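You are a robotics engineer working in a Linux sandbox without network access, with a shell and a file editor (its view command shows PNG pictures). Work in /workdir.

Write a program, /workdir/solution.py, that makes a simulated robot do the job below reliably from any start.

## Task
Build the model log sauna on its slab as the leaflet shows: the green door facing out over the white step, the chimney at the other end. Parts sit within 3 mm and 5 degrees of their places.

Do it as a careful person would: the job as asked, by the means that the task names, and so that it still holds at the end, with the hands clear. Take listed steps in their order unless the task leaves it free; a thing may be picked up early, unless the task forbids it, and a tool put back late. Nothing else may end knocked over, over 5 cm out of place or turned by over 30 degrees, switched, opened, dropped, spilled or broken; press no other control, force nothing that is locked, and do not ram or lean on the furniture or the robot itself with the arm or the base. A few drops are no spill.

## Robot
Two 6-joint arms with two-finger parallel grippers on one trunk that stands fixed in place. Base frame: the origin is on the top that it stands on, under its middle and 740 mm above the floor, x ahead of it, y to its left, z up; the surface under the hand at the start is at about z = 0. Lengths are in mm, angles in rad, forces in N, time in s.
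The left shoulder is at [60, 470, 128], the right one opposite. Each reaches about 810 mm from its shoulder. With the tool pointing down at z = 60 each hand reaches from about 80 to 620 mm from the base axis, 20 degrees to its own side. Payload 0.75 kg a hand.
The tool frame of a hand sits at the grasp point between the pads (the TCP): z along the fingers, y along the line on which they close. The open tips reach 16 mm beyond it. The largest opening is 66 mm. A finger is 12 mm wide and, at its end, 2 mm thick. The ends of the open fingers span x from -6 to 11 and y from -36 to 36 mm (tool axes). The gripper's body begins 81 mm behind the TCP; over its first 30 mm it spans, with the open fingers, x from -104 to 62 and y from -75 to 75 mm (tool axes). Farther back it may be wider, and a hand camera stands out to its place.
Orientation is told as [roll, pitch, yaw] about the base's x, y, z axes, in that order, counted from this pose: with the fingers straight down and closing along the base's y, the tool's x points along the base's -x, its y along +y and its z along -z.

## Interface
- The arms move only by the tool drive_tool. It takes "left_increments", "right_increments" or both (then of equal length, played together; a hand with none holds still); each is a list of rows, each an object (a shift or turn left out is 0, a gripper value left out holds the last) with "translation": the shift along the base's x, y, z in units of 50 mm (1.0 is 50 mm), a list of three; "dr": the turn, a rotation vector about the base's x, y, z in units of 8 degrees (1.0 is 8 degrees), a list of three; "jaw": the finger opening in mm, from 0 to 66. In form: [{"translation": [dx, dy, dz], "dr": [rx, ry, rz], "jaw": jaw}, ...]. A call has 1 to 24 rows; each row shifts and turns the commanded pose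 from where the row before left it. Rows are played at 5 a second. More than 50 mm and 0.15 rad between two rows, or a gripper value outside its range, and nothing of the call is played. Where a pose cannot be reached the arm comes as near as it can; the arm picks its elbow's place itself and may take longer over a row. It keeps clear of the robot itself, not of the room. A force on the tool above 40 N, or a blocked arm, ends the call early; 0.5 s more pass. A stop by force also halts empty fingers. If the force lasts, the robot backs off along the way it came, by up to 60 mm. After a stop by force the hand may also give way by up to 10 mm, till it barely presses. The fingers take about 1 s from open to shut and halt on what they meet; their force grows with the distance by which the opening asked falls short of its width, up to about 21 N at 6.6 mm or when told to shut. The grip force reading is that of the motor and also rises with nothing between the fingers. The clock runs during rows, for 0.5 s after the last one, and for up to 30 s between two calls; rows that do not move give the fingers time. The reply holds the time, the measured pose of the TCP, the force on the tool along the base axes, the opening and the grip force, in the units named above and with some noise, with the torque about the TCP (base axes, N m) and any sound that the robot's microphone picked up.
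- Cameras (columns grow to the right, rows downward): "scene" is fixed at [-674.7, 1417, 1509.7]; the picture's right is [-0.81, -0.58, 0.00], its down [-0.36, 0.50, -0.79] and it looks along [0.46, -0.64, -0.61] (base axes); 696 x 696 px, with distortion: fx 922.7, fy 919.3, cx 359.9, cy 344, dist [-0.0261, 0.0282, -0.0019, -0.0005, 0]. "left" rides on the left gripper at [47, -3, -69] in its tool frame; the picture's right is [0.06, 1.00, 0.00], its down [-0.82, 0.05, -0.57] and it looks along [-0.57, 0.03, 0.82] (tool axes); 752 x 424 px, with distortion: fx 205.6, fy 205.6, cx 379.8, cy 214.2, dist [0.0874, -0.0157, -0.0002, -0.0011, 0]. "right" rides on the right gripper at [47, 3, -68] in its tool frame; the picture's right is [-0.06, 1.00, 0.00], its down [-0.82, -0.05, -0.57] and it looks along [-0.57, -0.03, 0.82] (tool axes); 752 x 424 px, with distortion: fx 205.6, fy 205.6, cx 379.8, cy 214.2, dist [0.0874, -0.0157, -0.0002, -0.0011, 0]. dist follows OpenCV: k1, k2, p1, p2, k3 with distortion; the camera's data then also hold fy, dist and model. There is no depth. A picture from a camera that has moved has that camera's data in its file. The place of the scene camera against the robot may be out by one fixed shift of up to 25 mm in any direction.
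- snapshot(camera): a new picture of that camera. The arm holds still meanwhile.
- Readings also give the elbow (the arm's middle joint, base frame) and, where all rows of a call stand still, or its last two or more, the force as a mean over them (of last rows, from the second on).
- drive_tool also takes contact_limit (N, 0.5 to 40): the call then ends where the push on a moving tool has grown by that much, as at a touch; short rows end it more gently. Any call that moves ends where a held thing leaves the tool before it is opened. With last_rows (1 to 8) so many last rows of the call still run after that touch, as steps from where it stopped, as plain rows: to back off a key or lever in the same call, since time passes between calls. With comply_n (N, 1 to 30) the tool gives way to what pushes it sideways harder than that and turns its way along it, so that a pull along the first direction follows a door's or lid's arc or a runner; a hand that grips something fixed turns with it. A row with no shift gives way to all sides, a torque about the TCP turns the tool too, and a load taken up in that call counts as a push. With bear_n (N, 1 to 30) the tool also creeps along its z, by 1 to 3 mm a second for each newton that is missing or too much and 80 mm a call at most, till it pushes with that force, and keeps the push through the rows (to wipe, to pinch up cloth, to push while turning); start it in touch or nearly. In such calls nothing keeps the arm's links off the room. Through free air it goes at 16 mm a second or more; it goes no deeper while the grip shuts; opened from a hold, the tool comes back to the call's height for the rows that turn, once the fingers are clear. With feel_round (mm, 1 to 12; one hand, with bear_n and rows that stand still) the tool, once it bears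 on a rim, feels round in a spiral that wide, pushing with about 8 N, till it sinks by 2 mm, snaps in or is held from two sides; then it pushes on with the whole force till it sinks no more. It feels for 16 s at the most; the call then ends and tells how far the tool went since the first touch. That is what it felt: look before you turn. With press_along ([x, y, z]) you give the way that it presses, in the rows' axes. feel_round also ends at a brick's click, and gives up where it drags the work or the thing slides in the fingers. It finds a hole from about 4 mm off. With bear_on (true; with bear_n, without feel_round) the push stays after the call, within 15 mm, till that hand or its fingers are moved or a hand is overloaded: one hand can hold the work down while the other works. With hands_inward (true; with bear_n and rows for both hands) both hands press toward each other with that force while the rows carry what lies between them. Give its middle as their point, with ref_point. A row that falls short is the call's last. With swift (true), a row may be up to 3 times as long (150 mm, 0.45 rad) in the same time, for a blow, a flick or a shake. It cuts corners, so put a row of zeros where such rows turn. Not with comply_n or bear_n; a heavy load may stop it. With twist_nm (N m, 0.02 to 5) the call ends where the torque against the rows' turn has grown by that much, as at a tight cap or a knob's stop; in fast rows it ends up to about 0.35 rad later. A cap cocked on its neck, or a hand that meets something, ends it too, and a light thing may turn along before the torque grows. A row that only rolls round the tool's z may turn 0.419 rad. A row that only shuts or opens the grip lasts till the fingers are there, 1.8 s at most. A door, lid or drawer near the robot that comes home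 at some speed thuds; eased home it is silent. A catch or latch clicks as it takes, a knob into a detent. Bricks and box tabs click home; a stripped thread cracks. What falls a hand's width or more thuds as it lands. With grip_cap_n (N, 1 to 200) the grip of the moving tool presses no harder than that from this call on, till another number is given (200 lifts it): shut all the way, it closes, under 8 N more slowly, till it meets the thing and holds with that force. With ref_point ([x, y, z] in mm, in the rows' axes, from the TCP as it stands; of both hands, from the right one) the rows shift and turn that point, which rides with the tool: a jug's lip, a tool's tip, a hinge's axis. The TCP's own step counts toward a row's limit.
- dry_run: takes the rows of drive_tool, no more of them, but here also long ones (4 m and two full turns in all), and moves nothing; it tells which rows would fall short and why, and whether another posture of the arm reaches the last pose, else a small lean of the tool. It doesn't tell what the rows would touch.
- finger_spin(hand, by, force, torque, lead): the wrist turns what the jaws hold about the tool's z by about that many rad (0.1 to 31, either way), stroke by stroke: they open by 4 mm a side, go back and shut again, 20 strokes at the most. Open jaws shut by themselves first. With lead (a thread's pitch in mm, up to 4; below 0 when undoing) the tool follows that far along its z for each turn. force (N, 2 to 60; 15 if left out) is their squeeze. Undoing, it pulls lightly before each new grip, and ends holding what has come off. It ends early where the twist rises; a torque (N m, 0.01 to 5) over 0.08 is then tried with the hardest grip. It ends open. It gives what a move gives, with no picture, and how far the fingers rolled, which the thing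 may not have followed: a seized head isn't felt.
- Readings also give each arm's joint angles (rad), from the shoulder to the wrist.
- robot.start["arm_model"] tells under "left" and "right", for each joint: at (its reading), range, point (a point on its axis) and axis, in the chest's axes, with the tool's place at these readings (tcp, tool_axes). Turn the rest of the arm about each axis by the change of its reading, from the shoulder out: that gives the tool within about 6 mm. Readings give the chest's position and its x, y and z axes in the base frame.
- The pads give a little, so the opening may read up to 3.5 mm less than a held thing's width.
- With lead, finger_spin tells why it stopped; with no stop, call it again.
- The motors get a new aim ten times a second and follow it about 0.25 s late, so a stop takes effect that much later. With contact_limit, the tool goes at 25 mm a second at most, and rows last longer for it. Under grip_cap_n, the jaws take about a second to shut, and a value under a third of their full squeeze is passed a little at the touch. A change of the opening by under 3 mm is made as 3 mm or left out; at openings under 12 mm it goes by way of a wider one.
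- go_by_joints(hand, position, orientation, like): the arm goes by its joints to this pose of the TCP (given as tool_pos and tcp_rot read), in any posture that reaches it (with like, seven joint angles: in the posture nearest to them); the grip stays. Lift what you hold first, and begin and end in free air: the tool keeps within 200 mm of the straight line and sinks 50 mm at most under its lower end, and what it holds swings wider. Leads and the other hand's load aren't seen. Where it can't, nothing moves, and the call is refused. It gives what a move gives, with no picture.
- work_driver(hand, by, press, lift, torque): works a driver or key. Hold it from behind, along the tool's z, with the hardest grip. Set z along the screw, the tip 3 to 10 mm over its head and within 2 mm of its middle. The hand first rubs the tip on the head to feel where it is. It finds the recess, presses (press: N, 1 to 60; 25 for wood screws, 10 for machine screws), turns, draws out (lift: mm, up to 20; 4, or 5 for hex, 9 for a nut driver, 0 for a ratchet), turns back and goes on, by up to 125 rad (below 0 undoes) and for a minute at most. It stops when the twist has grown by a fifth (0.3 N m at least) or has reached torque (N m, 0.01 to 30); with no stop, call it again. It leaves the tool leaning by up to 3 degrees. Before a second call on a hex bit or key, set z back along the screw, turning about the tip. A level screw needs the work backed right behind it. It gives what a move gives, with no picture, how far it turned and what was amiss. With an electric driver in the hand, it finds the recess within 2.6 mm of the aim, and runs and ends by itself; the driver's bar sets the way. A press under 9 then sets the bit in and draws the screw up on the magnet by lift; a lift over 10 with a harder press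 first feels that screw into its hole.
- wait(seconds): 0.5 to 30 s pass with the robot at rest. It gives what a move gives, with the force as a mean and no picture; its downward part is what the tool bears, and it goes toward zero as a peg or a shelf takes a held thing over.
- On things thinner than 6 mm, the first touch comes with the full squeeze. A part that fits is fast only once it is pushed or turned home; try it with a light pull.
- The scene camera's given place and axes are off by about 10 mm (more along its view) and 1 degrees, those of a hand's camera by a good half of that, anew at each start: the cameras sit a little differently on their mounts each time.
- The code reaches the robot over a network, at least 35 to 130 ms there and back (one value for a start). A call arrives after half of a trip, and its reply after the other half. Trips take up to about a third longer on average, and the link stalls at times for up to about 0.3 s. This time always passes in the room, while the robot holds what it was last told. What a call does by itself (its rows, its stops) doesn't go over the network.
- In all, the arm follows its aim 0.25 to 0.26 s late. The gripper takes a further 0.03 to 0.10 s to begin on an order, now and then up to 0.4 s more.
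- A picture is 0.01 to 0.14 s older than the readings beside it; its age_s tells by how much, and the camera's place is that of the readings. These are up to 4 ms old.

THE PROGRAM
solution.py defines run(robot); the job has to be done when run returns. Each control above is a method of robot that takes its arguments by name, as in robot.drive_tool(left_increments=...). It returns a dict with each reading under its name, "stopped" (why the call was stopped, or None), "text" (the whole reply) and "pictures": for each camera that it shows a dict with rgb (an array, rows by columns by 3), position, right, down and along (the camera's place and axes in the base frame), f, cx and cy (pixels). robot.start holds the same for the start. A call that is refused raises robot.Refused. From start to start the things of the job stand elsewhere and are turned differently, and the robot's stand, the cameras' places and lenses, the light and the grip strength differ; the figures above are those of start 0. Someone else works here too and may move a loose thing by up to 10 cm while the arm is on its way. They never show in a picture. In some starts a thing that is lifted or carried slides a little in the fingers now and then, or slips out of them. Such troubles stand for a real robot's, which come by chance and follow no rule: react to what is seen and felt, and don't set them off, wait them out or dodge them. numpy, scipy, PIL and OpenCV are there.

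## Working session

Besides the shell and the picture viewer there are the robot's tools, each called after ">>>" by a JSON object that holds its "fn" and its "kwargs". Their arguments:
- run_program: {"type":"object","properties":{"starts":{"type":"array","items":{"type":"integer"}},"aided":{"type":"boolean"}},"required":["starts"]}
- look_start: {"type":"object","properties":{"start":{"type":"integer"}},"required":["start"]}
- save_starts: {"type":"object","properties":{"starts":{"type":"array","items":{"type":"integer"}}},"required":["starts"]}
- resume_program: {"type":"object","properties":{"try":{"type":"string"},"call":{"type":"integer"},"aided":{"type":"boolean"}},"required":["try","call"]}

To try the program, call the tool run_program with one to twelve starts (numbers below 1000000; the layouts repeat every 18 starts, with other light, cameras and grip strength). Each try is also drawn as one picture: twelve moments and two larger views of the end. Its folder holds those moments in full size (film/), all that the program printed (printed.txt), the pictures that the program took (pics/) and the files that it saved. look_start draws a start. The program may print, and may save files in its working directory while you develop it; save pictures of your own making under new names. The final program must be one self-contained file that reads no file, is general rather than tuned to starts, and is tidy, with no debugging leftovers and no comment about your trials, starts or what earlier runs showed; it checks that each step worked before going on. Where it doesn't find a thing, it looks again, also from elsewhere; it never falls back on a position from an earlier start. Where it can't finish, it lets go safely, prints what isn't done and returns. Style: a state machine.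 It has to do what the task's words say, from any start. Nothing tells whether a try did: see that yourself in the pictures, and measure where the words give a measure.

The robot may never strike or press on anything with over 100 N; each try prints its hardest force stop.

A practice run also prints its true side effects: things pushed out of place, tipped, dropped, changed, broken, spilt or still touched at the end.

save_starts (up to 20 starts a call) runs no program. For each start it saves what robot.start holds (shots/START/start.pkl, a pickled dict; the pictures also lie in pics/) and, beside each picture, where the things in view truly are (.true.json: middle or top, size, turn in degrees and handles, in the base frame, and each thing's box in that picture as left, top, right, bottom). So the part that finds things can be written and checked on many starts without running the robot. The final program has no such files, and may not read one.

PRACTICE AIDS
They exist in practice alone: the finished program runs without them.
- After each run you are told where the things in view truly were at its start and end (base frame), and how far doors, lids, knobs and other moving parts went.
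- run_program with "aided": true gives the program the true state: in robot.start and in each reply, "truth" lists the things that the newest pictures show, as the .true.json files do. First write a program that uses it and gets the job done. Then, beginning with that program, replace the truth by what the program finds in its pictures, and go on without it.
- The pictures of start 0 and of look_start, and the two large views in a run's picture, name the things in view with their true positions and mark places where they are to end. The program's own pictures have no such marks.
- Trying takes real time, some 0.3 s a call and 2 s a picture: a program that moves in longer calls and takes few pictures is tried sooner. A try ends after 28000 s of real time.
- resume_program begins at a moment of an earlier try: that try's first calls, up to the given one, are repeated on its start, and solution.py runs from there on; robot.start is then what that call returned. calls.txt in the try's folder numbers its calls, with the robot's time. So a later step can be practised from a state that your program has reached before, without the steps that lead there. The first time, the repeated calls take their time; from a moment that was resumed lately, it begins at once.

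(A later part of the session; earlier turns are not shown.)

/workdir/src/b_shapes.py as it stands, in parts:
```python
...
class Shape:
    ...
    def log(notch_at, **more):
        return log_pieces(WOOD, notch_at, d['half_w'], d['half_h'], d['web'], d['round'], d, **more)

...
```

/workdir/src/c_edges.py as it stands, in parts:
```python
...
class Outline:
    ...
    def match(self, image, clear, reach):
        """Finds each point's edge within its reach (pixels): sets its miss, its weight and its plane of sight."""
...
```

>>> {"fn": "run_program", "kwargs": {"starts": [16,11,14,6]}}

```text
start 16: the program ran to its end; ended at 1162 s after 631 calls; force stops 1, the hardest at 40 N; side effects: none; picture: runs/014_start16/film.png
truly, at the start (base frame, mm): slate slab middle [220.0, -51.0, 15.0], turned -107.0 degrees; long log middle [250.0, 101.0, 12.0], turned 3.0 degrees; long log middle [277.0, -199.0, 12.0], turned -1.0 degrees; door log middle [154.0, 333.0, 12.0], turned 77.0 degrees; short log middle [226.0, -537.0, 12.0], turned -101.0 degrees; long log middle [277.0, 166.0, 12.0], turned 0.0 degrees; long log middle [260.0, -254.0, 12.0], turned 6.0 degrees; door log middle [244.0, 352.0, 12.0], turned -91.0 degrees; short log middle [341.0, -466.0, 12.0], turned -67.0 degrees; long log middle [269.0, 215.0, 12.0], turned -2.0 degrees; long log middle [283.0, -303.0, 12.0], turned 3.0 degrees; gable middle [376.0, 372.0, 28.0], turned -91.0 degrees; gable middle [521.0, -517.0, 28.0], turned -129.0 degrees; ridge beam middle [540.0, 359.0, 9.0], turned 28.0 degrees; model roof middle [513.0, -330.0, 34.0], turned -86.0 degrees; model chimney middle [409.0, 116.0, 23.0], turned 148.0 degrees
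truly, at the end (base frame, mm): slate slab middle [220.0, -51.0, 15.0], turned -107.0 degrees; long log middle [244.0, 0.0, 30.0], turned -17.0 degrees; long log middle [212.0, -105.0, 30.0], turned -17.0 degrees; door log middle [160.0, -30.0, 66.0], turned -107.0 degrees; short log middle [295.0, -72.0, 66.0], turned -107.0 degrees; long log middle [244.0, 1.0, 54.0], turned -17.0 degrees; long log middle [211.0, -104.0, 54.0], turned -17.0 degrees; door log middle [160.0, -31.0, 42.0], turned -107.0 degrees; short log middle [295.0, -73.0, 42.0], turned 73.0 degrees; long log middle [245.0, 2.0, 78.0], turned -17.0 degrees; long log middle [212.0, -103.0, 78.0], turned -17.0 degrees; gable middle [161.0, -30.0, 106.0], turned -107.0 degrees; gable middle [296.0, -72.0, 106.0], turned -107.0 degrees; ridge beam middle [229.0, -51.0, 126.0], turned -17.0 degrees; model roof middle [230.0, -51.0, 124.0], turned -107.0 degrees; model chimney middle [409.0, 116.0, 23.0], turned 148.0 degrees
Not placed: roof, chimney
real 2365 cpu 339 sim 1162 calls 631 pics 135 recover@147 search@149 recover@425

start 11: the program ran to its end; ended at 902 s after 511 calls; force stops 0; side effects: none; picture: runs/014_start11/film.png
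truly, at the start (base frame, mm): slate slab middle [289.0, -25.0, 15.0], turned -90.0 degrees; long log middle [149.0, 119.0, 12.0], turned -174.0 degrees; long log middle [321.0, -154.0, 12.0], turned 6.0 degrees; door log middle [255.0, 409.0, 12.0], turned -57.0 degrees; short log middle [234.0, -383.0, 12.0], turned -40.0 degrees; long log middle [285.0, 208.0, 12.0], turned 0.0 degrees; long log middle [246.0, -210.0, 12.0], turned 177.0 degrees; door log middle [340.0, 402.0, 12.0], turned -91.0 degrees; short log middle [364.0, -375.0, 12.0], turned -93.0 degrees; long log middle [336.0, 254.0, 12.0], turned -2.0 degrees; long log middle [330.0, -256.0, 12.0], turned 3.0 degrees; gable middle [407.0, 392.0, 28.0], turned -97.0 degrees; gable middle [415.0, -464.0, 28.0], turned 97.0 degrees; ridge beam middle [517.0, 353.0, 9.0], turned 99.0 degrees; model roof middle [581.0, -358.0, 34.0], turned 86.0 degrees; model chimney middle [425.0, 144.0, 23.0], turned 23.0 degrees
truly, at the end (base frame, mm): slate slab middle [289.0, -25.0, 15.0], turned -90.0 degrees; long log middle [296.0, -80.0, 30.0], turned 0.0 degrees; door log middle [226.0, -25.0, 42.0], turned -91.0 degrees; long log middle [297.0, -80.0, 54.0], turned 180.0 degrees; door log middle [226.0, -24.0, 66.0], turned -91.0 degrees; long log middle [297.0, -80.0, 78.0], turned -1.0 degrees; gable middle [227.0, -25.0, 106.0], turned 89.0 degrees; model roof middle [299.0, -26.0, 124.0], turned -91.0 degrees; model chimney middle [349.0, -27.0, 167.0], turned -1.0 degrees
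The sauna is built.
real 1860 cpu 247 sim 902 calls 511 pics 101 recover@414

start 14: the program ran to its end; ended at 972 s after 536 calls; force stops 0; side effects: none; picture: runs/014_start14/film.png
truly, at the start (base frame, mm): slate slab middle [328.0, -1.0, 15.0], turned -87.0 degrees; long log middle [359.0, 138.0, 12.0], turned 2.0 degrees; long log middle [364.0, -156.0, 12.0], turned 3.0 degrees; door log middle [239.0, 390.0, 12.0], turned -120.0 degrees; short log middle [138.0, -286.0, 12.0], turned 91.0 degrees; long log middle [219.0, 206.0, 12.0], turned -3.0 degrees; long log middle [400.0, -205.0, 12.0], turned -1.0 degrees; door log middle [354.0, 377.0, 12.0], turned -87.0 degrees; short log middle [316.0, -368.0, 12.0], turned -66.0 degrees; long log middle [264.0, 257.0, 12.0], turned -2.0 degrees; long log middle [288.0, -254.0, 12.0], turned -4.0 degrees; gable middle [421.0, 404.0, 28.0], turned -95.0 degrees; gable middle [413.0, -382.0, 28.0], turned -74.0 degrees; ridge beam middle [498.0, 375.0, 9.0], turned 94.0 degrees; model roof middle [593.0, -403.0, 34.0], turned 21.0 degrees; model chimney middle [490.0, 178.0, 23.0], turned 169.0 degrees
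truly, at the end (base frame, mm): slate slab middle [328.0, -1.0, 15.0], turned -87.0 degrees; long log middle [334.0, 54.0, 30.0], turned 3.0 degrees; long log middle [340.0, -56.0, 30.0], turned 3.0 degrees; door log middle [267.0, -7.0, 66.0], turned -87.0 degrees; short log middle [407.0, 3.0, 42.0], turned 93.0 degrees; long log middle [335.0, 53.0, 54.0], turned 3.0 degrees; long log middle [341.0, -57.0, 54.0], turned 3.0 degrees; door log middle [266.0, -6.0, 42.0], turned -87.0 degrees; short log middle [408.0, 2.0, 66.0], turned -87.0 degrees; long log middle [335.0, 52.0, 78.0], turned 3.0 degrees; long log middle [341.0, -58.0, 78.0], turned 3.0 degrees; gable middle [408.0, 0.0, 107.0], turned -86.0 degrees; gable middle [280.0, -8.0, 100.0], turned -89.0 degrees; ridge beam middle [339.0, -6.0, 125.0], turned 5.0 degrees; model roof middle [335.0, -18.0, 132.0], turned -81.0 degrees; model chimney middle [490.0, 178.0, 23.0], turned 169.0 degrees
Not placed: roof, chimney
real 2003 cpu 263 sim 972 calls 536 pics 106 search@71 search@522

start 6: the program ran to its end; ended at 1846 s after 831 calls; force stops 0; side effects: none; picture: runs/014_start6/film.png
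truly, at the start (base frame, mm): slate slab middle [267.0, 0.0, 15.0], turned -1.0 degrees; long log middle [233.0, 155.0, 12.0], turned -5.0 degrees; long log middle [335.0, -150.0, 12.0], turned 0.0 degrees; door log middle [259.0, 415.0, 12.0], turned -100.0 degrees; short log middle [237.0, -437.0, 12.0], turned 69.0 degrees; long log middle [357.0, 218.0, 12.0], turned 178.0 degrees; long log middle [341.0, -215.0, 12.0], turned 2.0 degrees; door log middle [332.0, 400.0, 12.0], turned -80.0 degrees; short log middle [348.0, -432.0, 12.0], turned 78.0 degrees; long log middle [315.0, 262.0, 12.0], turned -5.0 degrees; long log middle [258.0, -285.0, 12.0], turned 10.0 degrees; gable middle [98.0, 291.0, 28.0], turned 47.0 degrees; gable middle [480.0, -442.0, 28.0], turned 180.0 degrees; ridge beam middle [466.0, 397.0, 9.0], turned -62.0 degrees; model roof middle [577.0, -286.0, 34.0], turned -90.0 degrees; model chimney middle [405.0, 110.0, 23.0], turned 174.0 degrees
truly, at the end (base frame, mm): slate slab middle [267.0, 0.0, 15.0], turned -1.0 degrees; long log middle [322.0, 7.0, 30.0], turned 89.0 degrees; long log middle [212.0, 8.0, 30.0], turned 89.0 degrees; door log middle [266.0, -63.0, 42.0], turned -1.0 degrees; short log middle [267.0, 78.0, 66.0], turned 180.0 degrees; long log middle [322.0, 8.0, 54.0], turned -90.0 degrees; long log middle [212.0, 8.0, 78.0], turned 90.0 degrees; door log middle [267.0, -64.0, 66.0], turned 0.0 degrees; short log middle [268.0, 78.0, 42.0], turned 180.0 degrees; long log middle [212.0, 8.0, 54.0], turned -90.0 degrees; long log middle [322.0, 7.0, 78.0], turned -90.0 degrees; gable middle [266.0, 78.0, 106.0], turned 0.0 degrees; gable middle [267.0, -63.0, 106.0], turned 180.0 degrees; ridge beam middle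 [267.0, 8.0, 126.0], turned -90.0 degrees; model roof middle [267.0, 7.0, 124.0], turned 0.0 degrees; model chimney middle [405.0, 110.0, 23.0], turned 174.0 degrees
Not placed: roof, chimney
real 3475 cpu 589 sim 1846 calls 831 pics 208 search@95 search@265 recover@423 search@499 search@573 search@637 search@701 search@765
```

View /workdir/runs/014_start11/film.png

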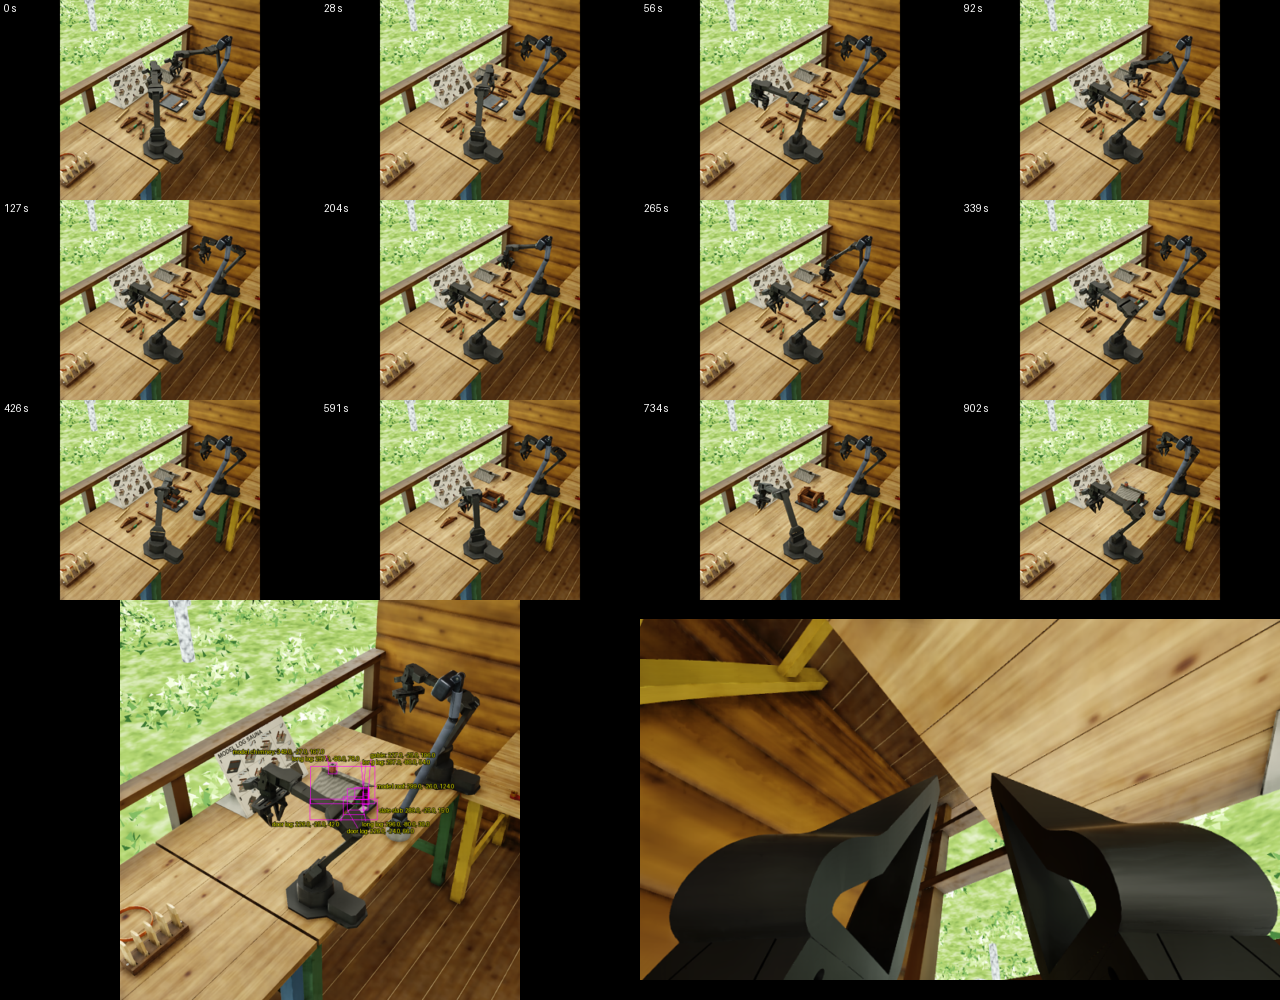

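```bash
cd /workdir; sed -n 1,6p /tmp/mon.txt; tail -12 /tmp/mon.txt; cat > dev/sum.py <<'E'
import sys,re,glob
for d in sorted(glob.glob(f'/workdir/runs/{sys.argv[1]}*')):
    print('==',d.split('/')[-1]); cur=''; st=''
    for l in open(d+'/log.txt'):
        m=re.match(r'\[\s*(\d+)\s+([\d.]+)\] (.*)',l)
        if not m: print(l.rstrip()[:200]); continue
        c,t,x=m.groups(); x=re.sub(r'\s+',' ',x.strip()).replace('[ ','[').replace(' ]',']')
        if x.isupper() and x.isalpha():
            st=x
            if x in('RECOVER','SEARCH','FINISH'): cur+=f' {x}@{c}'
            if x=='ALIGN': cur+=' A'
        elif x.startswith('JOB'):
            if cur: print(cur)
            w=x.split(); cur=f"{c} {w[1]} {w[2][0]} {w[6]}{'' if 'goal' in w else ' table'}"
        elif x.startswith('load') and st=='ALIGN': cur+='.' if 'True' in x else 'X'
        elif x.startswith('settle False'): cur+='!'
        elif x.startswith('lower'): cur+=' L'+x.split('[')[1].split()[2]
        elif x.startswith('seated'): cur+=' '+x[7]+x[x.index('['):]
        elif x.startswith('fit') and st=='VERIFY' and 'v' +x.split()[1] not in cur: cur+=' v'+x.split()[1]+':'+x.split(' view')[0].split(':')[-1]
        elif x.startswith(('FORGET','STOPPED','NOTE','REFUSED')): cur+=' <'+x[:70]+'>'
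    print(cur)
E
python dev/sum.py 014
```

```text
13:43:41
Mem:            3984         377        3500          13         326        3606
%CPU   RSS CMD
 0.4 13340 /process_api --firecracker-init --addr 0.0.0.0:2024 --max-ws-buffer-size 32768 --block-local-connections --log-vsock-port 5002 --control-vs
 0.0  5060 bash /dev/fd/3
14:01:42
Mem:            3984         957        2770          13         480        3027
%CPU   RSS CMD
14:02:42
Mem:            3984         956        2780          13         472        3027
%CPU   RSS CMD
== 014_start11
66 lo3 r 0 A.. L0.6 vv24:0.96/113 T[0.3 -0. 0.4 -0. -0.1 -0.3]
89 lo5 l 0 A.. L4. L-0.2 vv29:0.91/120 T[0.2 -0.5 0.4 0. -0.4 0.]
114 sh9 r -7 A.. L1.6 L-0.4 vv34:0.93/94 T[0.2 0.1 -0.1 -0. 0.1 0.1]
140 do6 l 0 A.. L4.7 L4.6 vv39:0.91/111 T[-0.7 0. 0.4 0.5 0.3 -0.1]
169 lo4 r 0 A.. L3.6 L-0.1 vv44:0.93/106 T[-0.1 -0.4 0. 0. 0. -0.1]
194 lo1 l 0 A.. L5.6 L4.8 A.. L3.3 L0.5 vv51:0.99/108 T[0.1 -0.1 0.1 0. -0.2 -0.1]
229 do7 l 7 A.. L0.6 vv56:0.90/103 T[-0.1 0.2 0.6 0.4 -0.3 -0.]
254 sh8 r 7 A... L3.4 L0.4 vv62:0.94/104 T[-0.2 0.2 0.3 -0. 0.5 -0.1]
282 lo0 r 0 A.!.. L1.1 L-0.6 vv68:0.96/101 T[-0.3 0.4 0.1 -0. -0.1 0.2]
321 lo2 l 0 A.. L2.7 L-0.9 vv73:0.95/107 T[-0.2 0.4 -0.1 -0. -0.3 -0.2]
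347 ga11 r 7 A.. L1.9 L0.4 vv78:0.85/90 T[-0.4 0.1 0.7 -0. -0.1 -0.2]
378 ga10 l 22 A.. L4.3 L4.1 vv83:0.93/107 T[0.4 -0.5 -0.7 0.1 -0.4 0.]
404 be12 l 15 RECOVER@414 A... L5.1 L3.3 vv89:0.80/146 T[0.2 -0.7 1.6 0.1 -0. -0.2]
434 ro13 r 0 <NOTE right hand out of reach, approached as far as the arm can: row 17> A.!.. L1.9 L1.7 vv95:0.80/350 T[0.9 -1.6 1. 0.6 -0.2 0.1]
482 ch14 l 22 A.. L8. L6.6 vv100:0.59/69 T[0.4 -0.4 -0.9 0.6 0.4 -0.3] FINISH@508
== 014_start14
66 lo4 l 0 <FORGET lo4 [357.8 137.8 11.7]> SEARCH@71
81 lo4 l 0 A.. L0.5 vv28:0.94/117 T[0. 0.3 -0.2 -0. 0.2 0.1]
106 lo3 r 0 A.. L2. L-0.7 vv33:0.97/114 T[0.2 0.2 -0.1 -0. 0.2 0.2]
131 do7 l 0 A.. L4.6 L0.4 vv38:0.95/104 T[0.1 0.4 0.8 0.3 -0.3 0.7]
157 sh9 r -15! A.. L0.9 vv43:0.90/99 T[-0. -0.2 0.2 0.1 0. 0.1]
184 lo1 r 0 A.. L0.8 vv48:0.95/110 T[0. -0.3 0.2 0. 0. -0.]
205 lo5 l 0 A.. L0.7 vv53:0.89/112 T[0.2 -0.1 0.7 -0. -0.3 0.2]
228 do6 l 7! A.. L0.9 vv58:0.93/107 T[-0.1 0.1 1. 0.3 -0.5 0.2]
256 sh8 r 22 A.. L1.5 L0.4 vv63:0.94/117 T[-0.8 -0.1 0.2 -0. 0.2 -0.5]
281 lo0 r 7 A.. L3.9 L0.4 vv68:0.79/61 T[-0.1 -0.3 -0.1 0. 0.1 0.]
305 lo2 l 0 A.. L2.5 L-0.8 vv73:0.88/107 T[0.1 0.3 0.8 -0.1 -0.3 -0.1]
331 ga10 r 7 A.. L1.7 L1.3 vv78:0.87/88 T[-1.4 -0.4 0.8 -0.4 -0. -0.]
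355 ga11 l 22 A.. L0.2 vv83:0.86/100 T[0.1 0.2 -0.2 -0.2 -0.3 0.1]
380 be12 l 15 A.... L6.3 L4.5 vv90:0.73/142 F[0.3 -0.1 2.2 0.1 0.2 -0.3]
414 be12 r 22 A.. L6.8 L6.7 vv95:0.59/137 T[-0.1 -1. 1.6 0.9 0.2 0.1]
444 ro13 r 15 <NOTE right hand out of reach, approached as far as the arm can: row 8 > A.!.!.!.! L8.7 L7.1 vv102:0.16/314 <FORGET ro13 [335.1 -1.7 87.9]> SEARCH@522 <NOTE right hand out of reach, approached as far as the arm can: row 8 > FINISH@533 <NOTE right hand out of reach, approached as far as the arm can: row 17>
== 014_start16
66 lo5 r 0 A.. L4.8 L4.5 vv24:0.97/116 T[-0.3 0. 0.8 -0.1 0.1 0.1]
88 lo3 l 0 A.. L3.1 L-0. vv29:0.92/120 T[0. 0.3 0.3 -0.1 -0.3 0.]
114 sh8 r 0 A.. L0.4 vv34:0.82/96 T[-0. 0.3 0.2 -0. -0.1 0.1]
139 do7 l 0 <STOPPED stopped in row 4 (left hand): the held thing left the tool; th> RECOVER@147 <FORGET do7 [246.2 348.4 51.]> SEARCH@149
159 do7 l 0 A.. L0.5 vv43:0.95/108 T[-0.3 -0.2 0.6 0.4 -0.2 0.1]
179 lo1 r 0 A.. L1. L0.9 vv48:0.82/106 T[0.4 -0.2 0.3 -0.1 0.6 0.1]
205 lo4 l 0 A.. L4.5 L0.8 vv53:0.96/112 T[0.2 0. 1. -0.1 -0.7 -0.]
228 sh9 r 0! A.... L2.9 L2.4 vv60:0.71/97 T[-0.4 -0. 1. 0.1 -0.7 -0.2]
261 do6 l 15 A.. L1.7 L1.6 vv65:0.86/109 T[-0.1 -0.2 0.7 0.3 -0.2 -0.]
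287 lo2 r 0 A.. L0.5 vv70:0.96/97 T[0.2 -0.6 0.5 0. 0.3 -0.4]
310 lo0 l 7 A.. L-0.3 vv75:0.92/107 T[-0.1 0.8 0.3 -0.1 -0.1 -0.1]
333 ga11 r 0 A.. L3.3 L0.2 vv80:0.83/81 T[0.1 0.5 0.9 -0.1 -0.3 -0.1]
357 ga10 l 7 A.. L1.4 L0.7 vv85:0.96/84 T[-0.1 -0.3 0.6 -0.1 -0.4 -0.2]
381 be12 l 22 A... L6.5 L3.4 vv91:0.62/152 T[0.5 -1.1 1.6 0. 0.1 -0.2]
406 ro13 r 0 <NOTE right hand out of reach, approached as far as the arm can: row 6 > A <STOPPED stopped (right hand): the arm was blocked; the commanded pose >. <NOTE right hand out of reach, approached as far as the arm can: row 10> <NOTE right hand out of reach, approached as far as the arm can: row 1 > <STOPPED stopped in row 10 (right hand): the force on the tool passed i> RECOVER@425 A.. L6.6 L6.4 vv97:0.73/284 F[-3. 1.8 4.3 1.8 -0.2 0.]
443 ro13 r 0 A... L5. L2.4 vv103:0.71/315 F[-2.7 -0.8 1.3 0.3 -0.2 0.2]
473 ro13 r 0 A.. L2.9 L1.8 vv108:0.67/326 F[-2.9 -0.4 1.4 0.3 -0.2 0.1]
495 ro13 r 0 A.. L2.1 L1.5 vv113:0.63/333 F[-3.2 -0.2 1.3 0.3 -0.2 0.4]
517 ro13 r 0 A.. L1.7 L1.6 vv118:0.66/324 F[-2.5 0.3 1.2 0.2 -0.2 0.3]
539 ro13 r 0 A.. L3.2 L1.2 vv123:0.66/312 F[-2.5 0.3 1.1 0.3 -0.2 0.2]
564 ro13 r 0! A.. L2.1 L1.6 vv128:0.62/328 F[-2.8 0.2 1.4 0.2 -0.2 0.2]
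591 ro13 r 0 A... L2.6 L2.1 vv134:0.66/315 F[-2.5 0.4 1.1 0.2 -0.2 0.1] FINISH@628
== 014_start6
66 lo4 r 0! A.. L0.9 vv24:0.95/105 T[-0.6 0.4 0.4 -0. -0.2 -0.1]
91 lo3 l 7 <FORGET lo3 [230.6 155.9 11.6]> SEARCH@95
105 lo3 l 7 A.. L4.6 L4.5 vv33:0.93/112 T[0. 0.4 0.2 -0. -0.1 0.]
131 do7 l 15 A.. L2.4 L0.8 vv38:0.85/114 T[-0.3 0.6 0.6 0.4 -0.3 0.1]
157 sh8 r -30 A.. L3.8 L1.2 vv43:0.95/83 T[0. 0.6 0.2 0. -0.1 0.1]
188 lo1 l 0 A.. L0.3 vv48:0.82/106 T[0.1 -0.5 -0.4 -0. -0.3 -0.4]
210 lo5 l 7 A.. L3.3 L0.5 vv53:0.86/110 T[0.3 0.3 0.4 -0.1 0.2 0.2]
232 do6 l 22 A... L1.4 L0.2 vv59:0.91/124 T[0.4 0.1 0.1 0.3 -0.2 -0.3]
259 sh9 r -30 <FORGET sh9 [242.8 -436.3 12.3]> SEARCH@265
276 sh9 r -30 A.. L2.6 L0.5 vv68:0.88/74 T[0.1 0.5 0.4 0.1 -0. -0.1]
301 lo2 r -7 A.. L3.1 L1.1 vv73:0.97/100 T[-0.3 0. -0.7 0.1 -0.6 -0.2]
327 lo0 r 15 A.. L4.9 L4.6 vv78:0.87/101 T[0.2 0.2 -0.1 -0. 0.2 0.]
350 ga10 r 0 A.. L0.3 vv83:0.85/81 T[-0.3 -0.3 0.4 0.1 0.1 0.2]
381 ga11 l 0 A.. L2.1 L1.7 vv88:0.77/78 T[0.5 -0.1 1.1 0.5 -0.2 0.1]
413 be12 l 7 RECOVER@423 A.. L7.6 L7.3 vv93:0.47/126 F[-0.5 -0.8 2.5 -0. -0.4 0.2]
438 be12 l 7 A..!. L7.2 L7.2 vv99:0.84/130 T[0.1 -0.2 1.6 -0. -0.4 0.4]
473 ro13 r -15 A.. L7.3 L7.2 vv104:0.33/240 <FORGET ro13 [266.8 9.2 88.]> SEARCH@499 <FORGET ch14 [404.8 113.1 -0.6]> SEARCH@573 SEARCH@637 SEARCH@701 SEARCH@765 FINISH@829
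```

```bash
cd /workdir && L(){ awk -v a=$2 -v b=$3 '{c=substr($0,2,4)+0} c>=a&&c<=b' runs/$1/log.txt | sed 's/  */ /g; s/\[ /[/g' | cut -c1-${4:-330}; }; L 014_start16 406 443 420; echo; L 014_start14 444 536
```

```text
[406 777.7] fit v91 sl:0.68/1 lo0:0.95/28 lo1:1.00/5 lo2:0.98/29 lo3:0.22/12 lo4:0.50/4 lo5:0.89/13 do6:0.50/4 do7:0.66/4 sh8:0.85/7 sh9:0.94/8 ga10:0.80/39 ga11:0.86/91 be12:0.62/152 view [-0.6 -0.8 -0.4 0.1 0. -0. ]
[406 777.7] seated True [0.5 -1.1 1.6 0. 0.1 -0.2]
[406 777.7] fit v91 sl:0.42/0 lo0:0.96/27 lo1:1.00/5 lo2:1.00/27 lo3:0.47/11 lo4:1.00/4 lo5:0.89/14 do6:0.50/4 do7:0.62/4 sh8:0.79/8 sh9:1.00/6 ga10:0.84/40 ga11:0.86/96 be12:0.50/154 view [-0.6 -0.8 -0.4 0.1 0. -0. ]
[406 777.7] CHOOSE
[406 777.7] JOB ro13 right cost 0.8 lean 0 at [0. 0. 62.] from [506.6 -337. -0.3] to goal [0. 8. 88.]
[406 777.7] APPROACH
[408 791.8] go left [230. 470. 250.] [3.1 -2.4 9.6 -0.5 0.7 -0.8]
[409 796.3] go right [509.5 -336.9 109.7] [-4.8 0. 7.7 0.7 0.7 0.2]
[411 797.5] fit v92 ro13:0.92/241 view [-0.1 -0. -0.1 -0.1 0.1 0. ]
[411 797.5] GRIP
[412 799.5] glide [1.1 -0.6 0.2 -0. 0.1 0.2]
[412 799.5] settle True [1.1 -0.6 0.2 -0. 0.1 0.2] slack 119
[413 801.0] jaws 0 11.3
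[413 801.0] LIFT
[414 802.5] glide [-0. -0.2 -4. -0.2 0.5 -0.1]
[416 803.7] fit v93 ro13:0.74/207 view [0. 0. 0. 0. 0. 0.]
[416 803.7] load True in hand [-2.3 0. 0.4 0.1 0.5 -0.3] to seat w 11.3
[416 803.7] CARRY
[417 807.0] NOTE right hand out of reach, approached as far as the arm can: row 6 (row 6: joint 5 at its end (1 is at the shoulder); short by 11.0 mm and 0.0 rad)
[417 807.0] go right [228.8 -58.6 197.7] [289.4 -250.3 119.5 1.3 -6.5 20.5]
[417 807.0] ALIGN
[418 807.9] STOPPED stopped (right hand): the arm was blocked; the commanded pose is now the measured one | t: 807.9 left_tool_pos: [227.8, 477.7, 257.6] left_tcp_rot: [0.052, 0.042, -0.044] left_contact_force: [-0.7, -0.8, -0.6] left_mean force: [0.85, -0.04, 0.3] left_moment: [0.05, -0.03, -0.04] left_gripper_width: 31.8 left_finger_force: 0.1 left_joint angles: [0.019, -0.6, 0.0, 2.012, -0.056, 1.772, -0.035] left
[419 807.9] fit v94 ro13:0.74/210 view [0. 0. 0. 0. 0. 0.]
[419 807.9] load True in hand [-2.8 -0. 0.7 0. 0.8 -0.3] to seat [143.6 360.7 155. 5.6 3.1 20.4] w 11.3
[421 816.8] glide [-2.8 -438.7 -16.5 -7. -6.9 1. ]
[422 819.6] NOTE right hand out of reach, approached as far as the arm can: row 10 (row 10: joint 5 at its end (1 is at the shoulder); short by 36.0 mm and 0.035 rad)
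[423 820.5] NOTE right hand out of reach, approached as far as the arm can: row 1 (row 1: joint 5 at its end (1 is at the shoulder); short by 39.0 mm and 0.035 rad)
[425 826.8] STOPPED stopped in row 10 (right hand): the force on the tool passed its limit at 40 N (the readings are from after the stop); the commanded pose is now the measured one | t: 826.8 left_tool_pos: [227.8, 477.8, 257.8] left_tcp_rot: [0.052, 0.042, -0.042] left_contact_force: [0.2, -0.2, -0.8] left_moment: [0.04, -0.03, -0.01] left_gripper_width: 31.8 left_finger_force: 0.1 left_joint angles: [0.017, -0.6, 
[425 826.8] RECOVER
[427 829.7] glide [-1.1 -1.8 -0.8 -0.9 -0.1 0.2]
[427 829.7] CARRY
[429 841.2] go right [229.3 -58.8 197.4] [-1.8 -4.3 3.2 -1.6 0.6 -0.6]
[429 841.2] ALIGN
[431 842.4] fit v95 sl:0.00/0 lo0:0.00/0 lo1:0.00/0 lo2:0.00/0 lo3:0.00/0 lo4:0.00/0 lo5:0.00/0 do6:0.00/0 do7:0.00/0 sh8:0.00/0 sh9:0.00/0 ga10:0.00/0 ga11:0.00/0 be12:0.00/0 ro13:0.26/209 view [0. 0. 0. 0. 0. 0.]
[431 842.4] fit v95 sl:0.00/0 lo0:0.00/0 lo1:0.00/0 lo2:0.00/0 lo3:0.00/0 lo4:0.00/0 lo5:0.00/0 do6:0.00/0 do7:0.00/0 sh8:0.00/0 sh9:0.00/0 ga10:0.00/0 ga11:0.00/0 be12:0.00/0 ro13:0.77/220 view [0. 0. 0. 0. 0. 0.]
[431 842.4] load True in hand [-1.7 -0.3 -1.9 -0.2 11.2 0.3] to seat [6.6 13.7 40.9 10.3 -1.9 0.1] w 11.3
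[432 846.7] glide [4.5 -1.2 2.4 0.1 -0.5 -0.3]
[435 849.5] settle True [0.3 0.2 -0.3 -0.3 0. -0.4] slack 95
[437 850.6] fit v96 sl:0.00/0 lo0:0.00/0 lo1:0.00/0 lo2:0.00/0 lo3:0.00/0 lo4:0.00/0 lo5:0.00/0 do6:0.00/0 do7:0.00/0 sh9:0.00/0 ga10:0.00/0 ga11:0.00/0 be12:0.00/0 ro13:0.82/224 view [0. 0. 0. 0. 0. 0.]
[437 850.6] load True in hand [-2.4 -0.2 -1.2 -0.2 12. 0.1] to seat [-0.5 0.6 20. 1. 0.2 -0.5] w 11.3
[437 850.6] SEAT
[438 854.0] lower 20.0 [-2.6 -1.2 6.6 0.2 -1. -0.4]
[439 854.9] lower 3 [-3.1 -1.7 6.4 -0.1 -1. -0.5]
[439 854.9] RELEASE
[440 856.1] jaws 30 30.2
[441 857.6] glide [-2.9 -0.3 -3.3 -0.3 0.7 -0.1]
[441 857.6] VERIFY
[443 858.7] fit v97 sl:0.32/0 lo0:0.00/0 lo1:0.00/0 lo2:0.00/0 lo3:0.00/0 lo4:0.00/0 lo5:0.00/0 do6:0.00/0 do7:0.00/0 sh8:0.00/0 sh9:0.00/0 ga10:0.00/0 ga11:0.00/0 be12:0.00/0 ro13:0.73/284 view [0.1 -0.3 0.7 0.1 0.1 0. ]
[443 858.7] seated False [-3. 1.8 4.3 1.8 -0.2 0. ]
[443 858.7] CHOOSE
[443 858.7] JOB ro13 right cost 1.2 lean 0 at [0. 0. 62.] from [226.5 -54.6 92.4] to goal [0. 8. 88.]
[443 858.7] APPROACH

[444 823.5] fit v95 sl:0.92/16 lo0:0.89/30 lo1:0.41/4 lo2:0.94/27 lo3:1.00/11 lo4:0.65/23 lo5:0.65/7 do6:0.50/4 do7:0.39/3 sh8:0.88/11 sh9:0.76/8 ga10:0.88/32 ga11:0.93/90 be12:0.59/137 view [-0.3 0.6 -0.4 -0. -0.1 0.1]
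[444 823.5] seated True [-0.1 -1. 1.6 0.9 0.2 0.1]
[444 823.5] fit v95 sl:0.94/16 lo0:0.89/29 lo1:0.80/4 lo2:0.98/26 lo3:0.50/10 lo4:0.63/22 lo5:0.92/6 do6:1.00/3 do7:0.96/3 sh8:0.87/13 sh9:0.72/8 ga10:0.92/33 ga11:0.93/93 be12:0.59/98 view [-0.2 0.7 -0.3 0. -0.1 0.1]
[444 823.5] CHOOSE
[444 823.5] JOB ro13 right cost 3.1 lean 15 at [0. 0. 62.] from [592.9 -404.8 -0.3] to goal [0. 8. 88.]
[444 823.5] APPROACH
[447 841.7] go right [594.5 -409.6 108.7] [-3.7 0.3 4.7 -0.4 0.1 0.1]
[449 842.7] fit v96 ro13:0.72/345 view [-0.1 -0.1 0.2 -0.1 -0.2 -0.1]
[449 842.7] GRIP
[450 844.7] glide [0.6 -0.4 -1.1 -0.3 -0.2 -0.4]
[450 844.7] settle True [0.6 -0.4 -1.1 -0.3 -0.2 -0.4] slack 33
[451 846.1] jaws 0 11.5
[451 846.1] LIFT
[452 847.5] glide [-1.2 -0.3 -3.1 0.1 0.6 0.2]
[454 848.6] fit v97 ro13:0.74/294 view [0. 0. 0. 0. 0. 0.]
[454 848.6] load True in hand [0.3 -0.3 2.5 -0.1 -0.5 -0.2] to seat w 11.5
[454 848.6] CARRY
[456 857.4] NOTE right hand out of reach, approached as far as the arm can: row 8 (row 8: joint 5 at its end (1 is at the shoulder); short by 8.0 mm and 0.07 rad)
[457 861.4] go right [330.9 -0.6 194.5] [52.7 -131.6 61.2 6.2 4.5 -69.9]
[457 861.4] ALIGN
[459 862.4] fit v98 lo2:0.00/0 lo3:0.00/0 lo4:0.00/0 lo5:0.00/0 be12:0.00/0 ro13:0.88/301 view [0. 0. 0. 0. 0. 0.]
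[459 862.4] load True in hand [0.2 0.4 2.2 0.1 -0.3 0.4] to seat [129.4 42.5 100.9 -4.5 6.4 -69.3] w 11.5
[460 866.7] glide [-56.7 -16.2 -5.4 0.2 -6. 1.2]
[472 876.6] settle False [-5.5 -9. -8.6 -0.2 -0.5 -0.6] slack 38
[474 877.7] fit v99 sl:0.00/0 lo0:0.00/0 lo1:0.00/0 lo2:0.00/0 lo3:0.00/0 lo4:0.00/0 lo5:0.00/0 do6:0.00/0 do7:0.00/0 sh8:0.00/0 sh9:0.00/0 ga10:0.00/0 ga11:0.00/0 be12:0.00/0 ro13:0.76/298 view [0. 0. 0. 0. 0. 0.]
[474 877.7] load True in hand [0.2 0.2 2.4 -0.9 0.9 0.1] to seat [7.8 -7.3 11. -0.5 1.2 -0.6] w 11.5
[475 880.6] glide [-7.7 -9.8 -10.9 -0.2 -0.1 0.1]
[487 890.6] settle False [0.3 2.9 -1.8 2.9 -0.8 0.4] slack 38
[489 891.7] fit v100 sl:0.00/0 lo0:0.00/0 lo1:0.00/0 lo2:0.00/0 lo3:0.00/0 lo4:0.00/0 lo5:0.00/0 do6:0.00/0 do7:0.00/0 sh8:0.00/0 sh9:0.00/0 ga10:0.00/0 ga11:0.00/0 be12:0.00/0 ro13:0.69/305 view [0. 0. 0. 0. 0. 0.]
[489 891.7] fit v100 sl:0.00/0 lo0:0.00/0 lo1:0.00/0 lo2:0.00/0 lo3:0.00/0 lo4:0.00/0 lo5:0.00/0 do6:0.00/0 do7:0.00/0 sh8:0.00/0 sh9:0.00/0 ga10:0.00/0 ga11:0.00/0 be12:0.00/0 ro13:0.75/303 view [0. 0. 0. 0. 0. 0.]
[489 891.7] load True in hand [-0.1 -0.3 2.2 -0.6 2.8 -0.5] to seat [-2.8 -1.1 17.8 -0.7 3.3 -0.3] w 11.5
[501 905.1] settle False [2.6 7. 10.7 3.9 -1.6 0.7] slack 41
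[503 906.2] fit v101 sl:0.00/0 lo0:0.00/0 lo1:0.00/0 lo2:0.00/0 lo3:0.00/0 lo4:0.00/0 lo5:0.00/0 do6:0.00/0 do7:0.00/0 sh8:0.00/0 sh9:0.00/0 ga10:0.00/0 ga11:0.00/0 be12:0.00/0 ro13:0.72/304 view [0. 0. 0. 0. 0. 0.]
[503 906.2] load True in hand [-0.2 -0.3 2. -0.9 4.1 -1. ] to seat [-7.6 1.7 30.4 0.6 4.7 0.4] w 11.5
[504 908.6] glide [0.4 2.8 11.7 4. -1.4 0.1]
[516 918.5] settle False [-3.9 -7.9 -7.7 0. 0.5 0.1] slack 43
[516 918.5] SEAT
[517 919.7] lower 11.8 [7.1 -3.1 8.7 0.4 0.4 0.6]
[518 920.5] lower 3 [6.2 -0.5 7.1 1.2 0.2 0.9]
[518 920.5] RELEASE
[519 921.7] jaws 30 29.8
[520 923.0] glide [-6.2 -11.4 -35.3 -3.4 1.9 0.9]
[520 923.0] VERIFY
[522 924.1] fit v102 sl:0.05/0 lo0:0.00/0 lo1:0.00/0 lo2:0.00/0 lo3:0.00/0 lo4:0.00/0 lo5:0.00/0 do6:0.00/0 do7:0.00/0 sh8:0.00/0 sh9:0.00/0 ga10:0.00/0 ga11:0.00/0 be12:0.00/0 ro13:0.16/314 view [0.2 0. 0. -0. 0. -0. ]
[522 924.1] FORGET ro13 [335.1 -1.7 87.9]
[522 924.1] SEARCH
[524 934.2] go right [325.1 -18.7 186.5] [49. -129.9 66.1 11.1 15.6 -66.1]
[526 935.3] fit v103 lo0:0.03/35 lo1:0.05/7 lo2:0.06/16 lo3:0.88/0 lo4:0.02/17 lo5:0.37/5 sh8:0.01/4 sh9:0.18/9 ga11:0.11/57 be12:0.15/54 view [-0.1 0. -0. -0. -0. 0. ]
[526 935.3] fit v103 lo0:0.03/36 lo1:0.05/7 lo2:0.06/16 lo3:0.87/0 lo5:0.38/5 sh8:0.00/4 sh9:0.22/8 ga11:0.11/58 be12:0.16/54 view [-0.1 0. -0. -0. -0. 0. ]
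[526 935.3] fit v103 lo1:0.05/7 lo2:0.06/16 lo3:0.88/0 lo5:0.40/5 sh8:0.02/4 sh9:0.28/8 ga11:0.11/58 be12:0.17/54 view [-0.1 0. -0. -0. -0. 0. ]
[526 935.3] fit v103 lo1:0.05/7 lo3:0.00/0 lo5:0.40/5 sh8:0.02/4 sh9:0.25/8 ga11:0.13/55 be12:0.16/54 view [-0.1 0.1 -0. -0. -0. 0. ]
[526 935.3] fit v103 lo1:0.05/7 lo3:0.22/1 lo5:0.38/5 sh8:0.01/3 sh9:0.26/9 be12:0.19/55 view [-0. 0. -0. -0. 0. 0.]
[526 935.3] fit v103 lo1:0.05/7 lo3:0.85/0 lo5:0.41/5 sh8:0.03/4 sh9:0.27/9 view [0. 0.1 -0. -0. 0. 0. ]
[527 942.8] go right [311.6 -5. 186.5] [48.2 -132.8 75.7 18.2 -7.4 -66.2]
[530 947.2] NOTE right hand out of reach, approached as far as the arm can: row 8 (row 8: joint 6 at its end (1 is at the shoulder); short by 12.0 mm and 0.105 rad)
[531 951.8] go right [343.9 -23.2 186.5] [40. -165.2 91.3 -10.8 41.9 -144.1]
[533 952.9] fit v105 sl:0.48/62 lo0:0.04/36 lo1:0.04/8 lo2:0.04/4 lo3:0.00/25 lo4:0.01/19 lo5:0.26/6 sh8:0.24/6 sh9:0.26/7 ga11:0.11/43 be12:0.25/49 view [-0. 0. 0.1 -0. -0. 0. ]
[533 952.9] fit v105 sl:0.48/62 lo0:0.03/36 lo1:0.04/10 lo2:0.06/3 lo4:0.00/19 lo5:0.25/5 sh8:0.29/5 sh9:0.21/6 ga11:0.10/44 be12:0.26/48 view [-0. 0. 0.1 -0. -0. 0. ]
[533 952.9] fit v105 sl:0.49/61 lo0:0.03/37 lo1:0.04/10 lo2:0.06/3 lo5:0.46/6 sh8:0.15/7 sh9:0.42/6 ga11:0.13/42 be12:0.25/50 view [-0. 0. 0.1 -0. -0. 0. ]
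[533 952.9] fit v105 sl:0.47/61 lo1:0.04/8 lo2:0.04/4 lo5:0.25/6 sh8:0.13/7 sh9:0.40/7 ga11:0.11/43 be12:0.27/48 view [-0.1 0. 0.1 -0. -0. 0. ]
[533 952.9] fit v105 sl:0.56/62 lo1:0.03/10 lo2:0.13/4 lo5:0.20/5 sh8:0.30/6 sh9:0.31/7 be12:0.27/48 view [-0.1 0. 0.1 -0. -0. 0. ]
[533 952.9] fit v105 sl:0.52/60 lo1:0.05/8 lo2:0.00/3 lo5:0.51/6 sh8:0.18/8 sh9:0.34/5 view [0. 0.1 -0. -0.1 0. -0. ]
[533 952.9] fit v104 ro13:0.50/2 view [0. -0. 0. 0. 0. 0.]
[533 952.9] fit v103 ro13:0.00/0 view [0. 0. 0. 0. 0. 0.]
[533 952.9] fit v105 ro13:0.00/0 view [0. 0. 0. 0. 0. 0.]
[533 952.9] sl (array([327. , -2.2, -0.1]), array([-0.1, 0. , -86.7]))
[533 952.9] le (array([539.3, 70.6, 0.1]), array([-0.3, -0.3, 1.4]))
[533 952.9] ro13 (array([64.9, -631.4, 0. ]), array([-0. , -0. , 90.2]))
[533 952.9] ch14 (array([489. , 177. , 0.1]), array([0. , 0. , -11.2]))
[533 952.9] [0.1 0.4 0.3 -0.6 0.3 -0.7] [0.9 -1.8 0.4]
[533 952.9] [0.4 -0.1 0.4 -1. -0.8 -1.6] [-1.1 -1. 0.2]
[533 952.9] CHOOSE
[533 952.9] FINISH
[534 965.5] go left [230. 470. 250.] [-2. 1.3 12.7 -1.1 -0.4 -0.1]
[535 970.0] NOTE right hand out of reach, approached as far as the arm can: row 17 (row 17: joint 6 at its end (1 is at the shoulder); short by 3.0 mm and 0.052 rad)
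[536 972.4] go right [230. -470. 250.] [79.5 -3.9 98. 3.7 -5.9 -140.4]
[536 972.4] END lo0 [-0.2 -0.3 0.1] [338. -56.4 78.1]
[536 972.4] END lo1 [-0.1 -0.2 0.1] [338. -56.5 54.1]
[536 972.4] END lo2 [-0.3 -0.2 0. ] [331.6 53.5 77.9]
[536 972.4] END lo3 [0.3 -0.1 0.2] [338.1 -56.9 30.1]
[536 972.4] END lo4 [-0.4 0.1 -0. ] [331.8 53.6 29.9]
[536 972.4] END lo5 [-0.1 -0. 0.3] [331.8 53.3 54.2]
[536 972.4] END do6 [-0.1 -0.3 -0. ] [264.8 -5.6 66. ]
[536 972.4] END do7 [0. 0.2 -0. ] [265.3 -5.8 42. ]
[536 972.4] END sh8 [-0.7 -0.1 -0. ] [404.7 3.1 65.8]
[536 972.4] END sh9 [-0.2 -0.2 0. ] [404.6 2.5 41.8]
[536 972.4] END ga10 [-0.9 -0.5 0. ] [264.6 -4.9 78.3]
[536 972.4] END ga11 [0.1 -0. -0.1] [404.9 2.3 78. ]
[536 972.4] END be12 [-1.5 -0.2 0.1] [334.8 -0.2 125.4]
```

```bash
cd /workdir; ls; wc -l src/*.py dev/*; ls runs | tail -20
```

```text
dev
pics
runs
shots
solution.py
src
start0
v
       65 src/a_head.py
      135 src/b_shapes.py
      137 src/c_edges.py
       63 src/d_kin.py
      144 src/e_arm.py
      209 src/f_world.py
      125 src/g_find.py
      240 src/h_plan.py
      291 src/i_main.py
       25 dev/arm1.py
       25 dev/arm2.py
       23 dev/arm3.py
       11 dev/arm4.py
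       11 dev/arm5.py
       22 dev/arm6.py
       13 dev/ba0.py
       28 dev/ba1.py
       49 dev/ba2.py
       21 dev/base0.py
       39 dev/base1.py
       32 dev/base2.py
        2 dev/build.sh
       10 dev/cal1.py
    41840 dev/col.npy
       28 dev/col1.py
   319076 dev/edges.pkl
       28 dev/ex1.py
       18 dev/ex2.py
       40 dev/ex3.py
       26 dev/ex4.py
       14 dev/ex5.py
       34 dev/ex6.py
       16 dev/f1.py
       15 dev/f2.py
       13 dev/f3.py
        9 dev/f4.py
       10 dev/f5.py
       10 dev/f6.py
        7 dev/f7.py
    18056 dev/fing.pkl
       54 dev/fing.py
       26 dev/geo.py
       12 dev/grip.py
        4 dev/hy.py
       12 dev/lay.py
       14 dev/lf1.py
       12 dev/lf2.py
       15 dev/lf3.py
       15 dev/lf4.py
       69 dev/lib.py
       15 dev/m1.py
       11 dev/m2.py
       35 dev/m3.py
        9 dev/m4.py
       10 dev/mo.py
        2 dev/mon.sh
       17 dev/mont.py
       45 dev/mounts.pkl
       18 dev/ov.py
       21 dev/p1.py
       20 dev/p2.py
       19 dev/parts0.pkl
       17 dev/parts10.pkl
       20 dev/parts3.pkl
        8 dev/plot.py
      606 dev/poses0.pkl
      620 dev/poses10.pkl
      636 dev/poses3.pkl
       25 dev/reach.py
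       13 dev/sh1.py
       17 dev/sh2.py
       10 dev/sh3.py
       13 dev/sn.py
       21 dev/sum.py
       32 dev/t1.py
       82 dev/tail.py
       13 dev/vr.py
       10 dev/zoom.py
   383558 total
004_start0
005_start0
006_start0
006_start10
006_start3
007_start0
007_start3
008_start31
009_start24
010_start20
010_start28
011_start37
011_start44
011_start45
011_start53
013_start16
014_start11
014_start14
014_start16
014_start6
```

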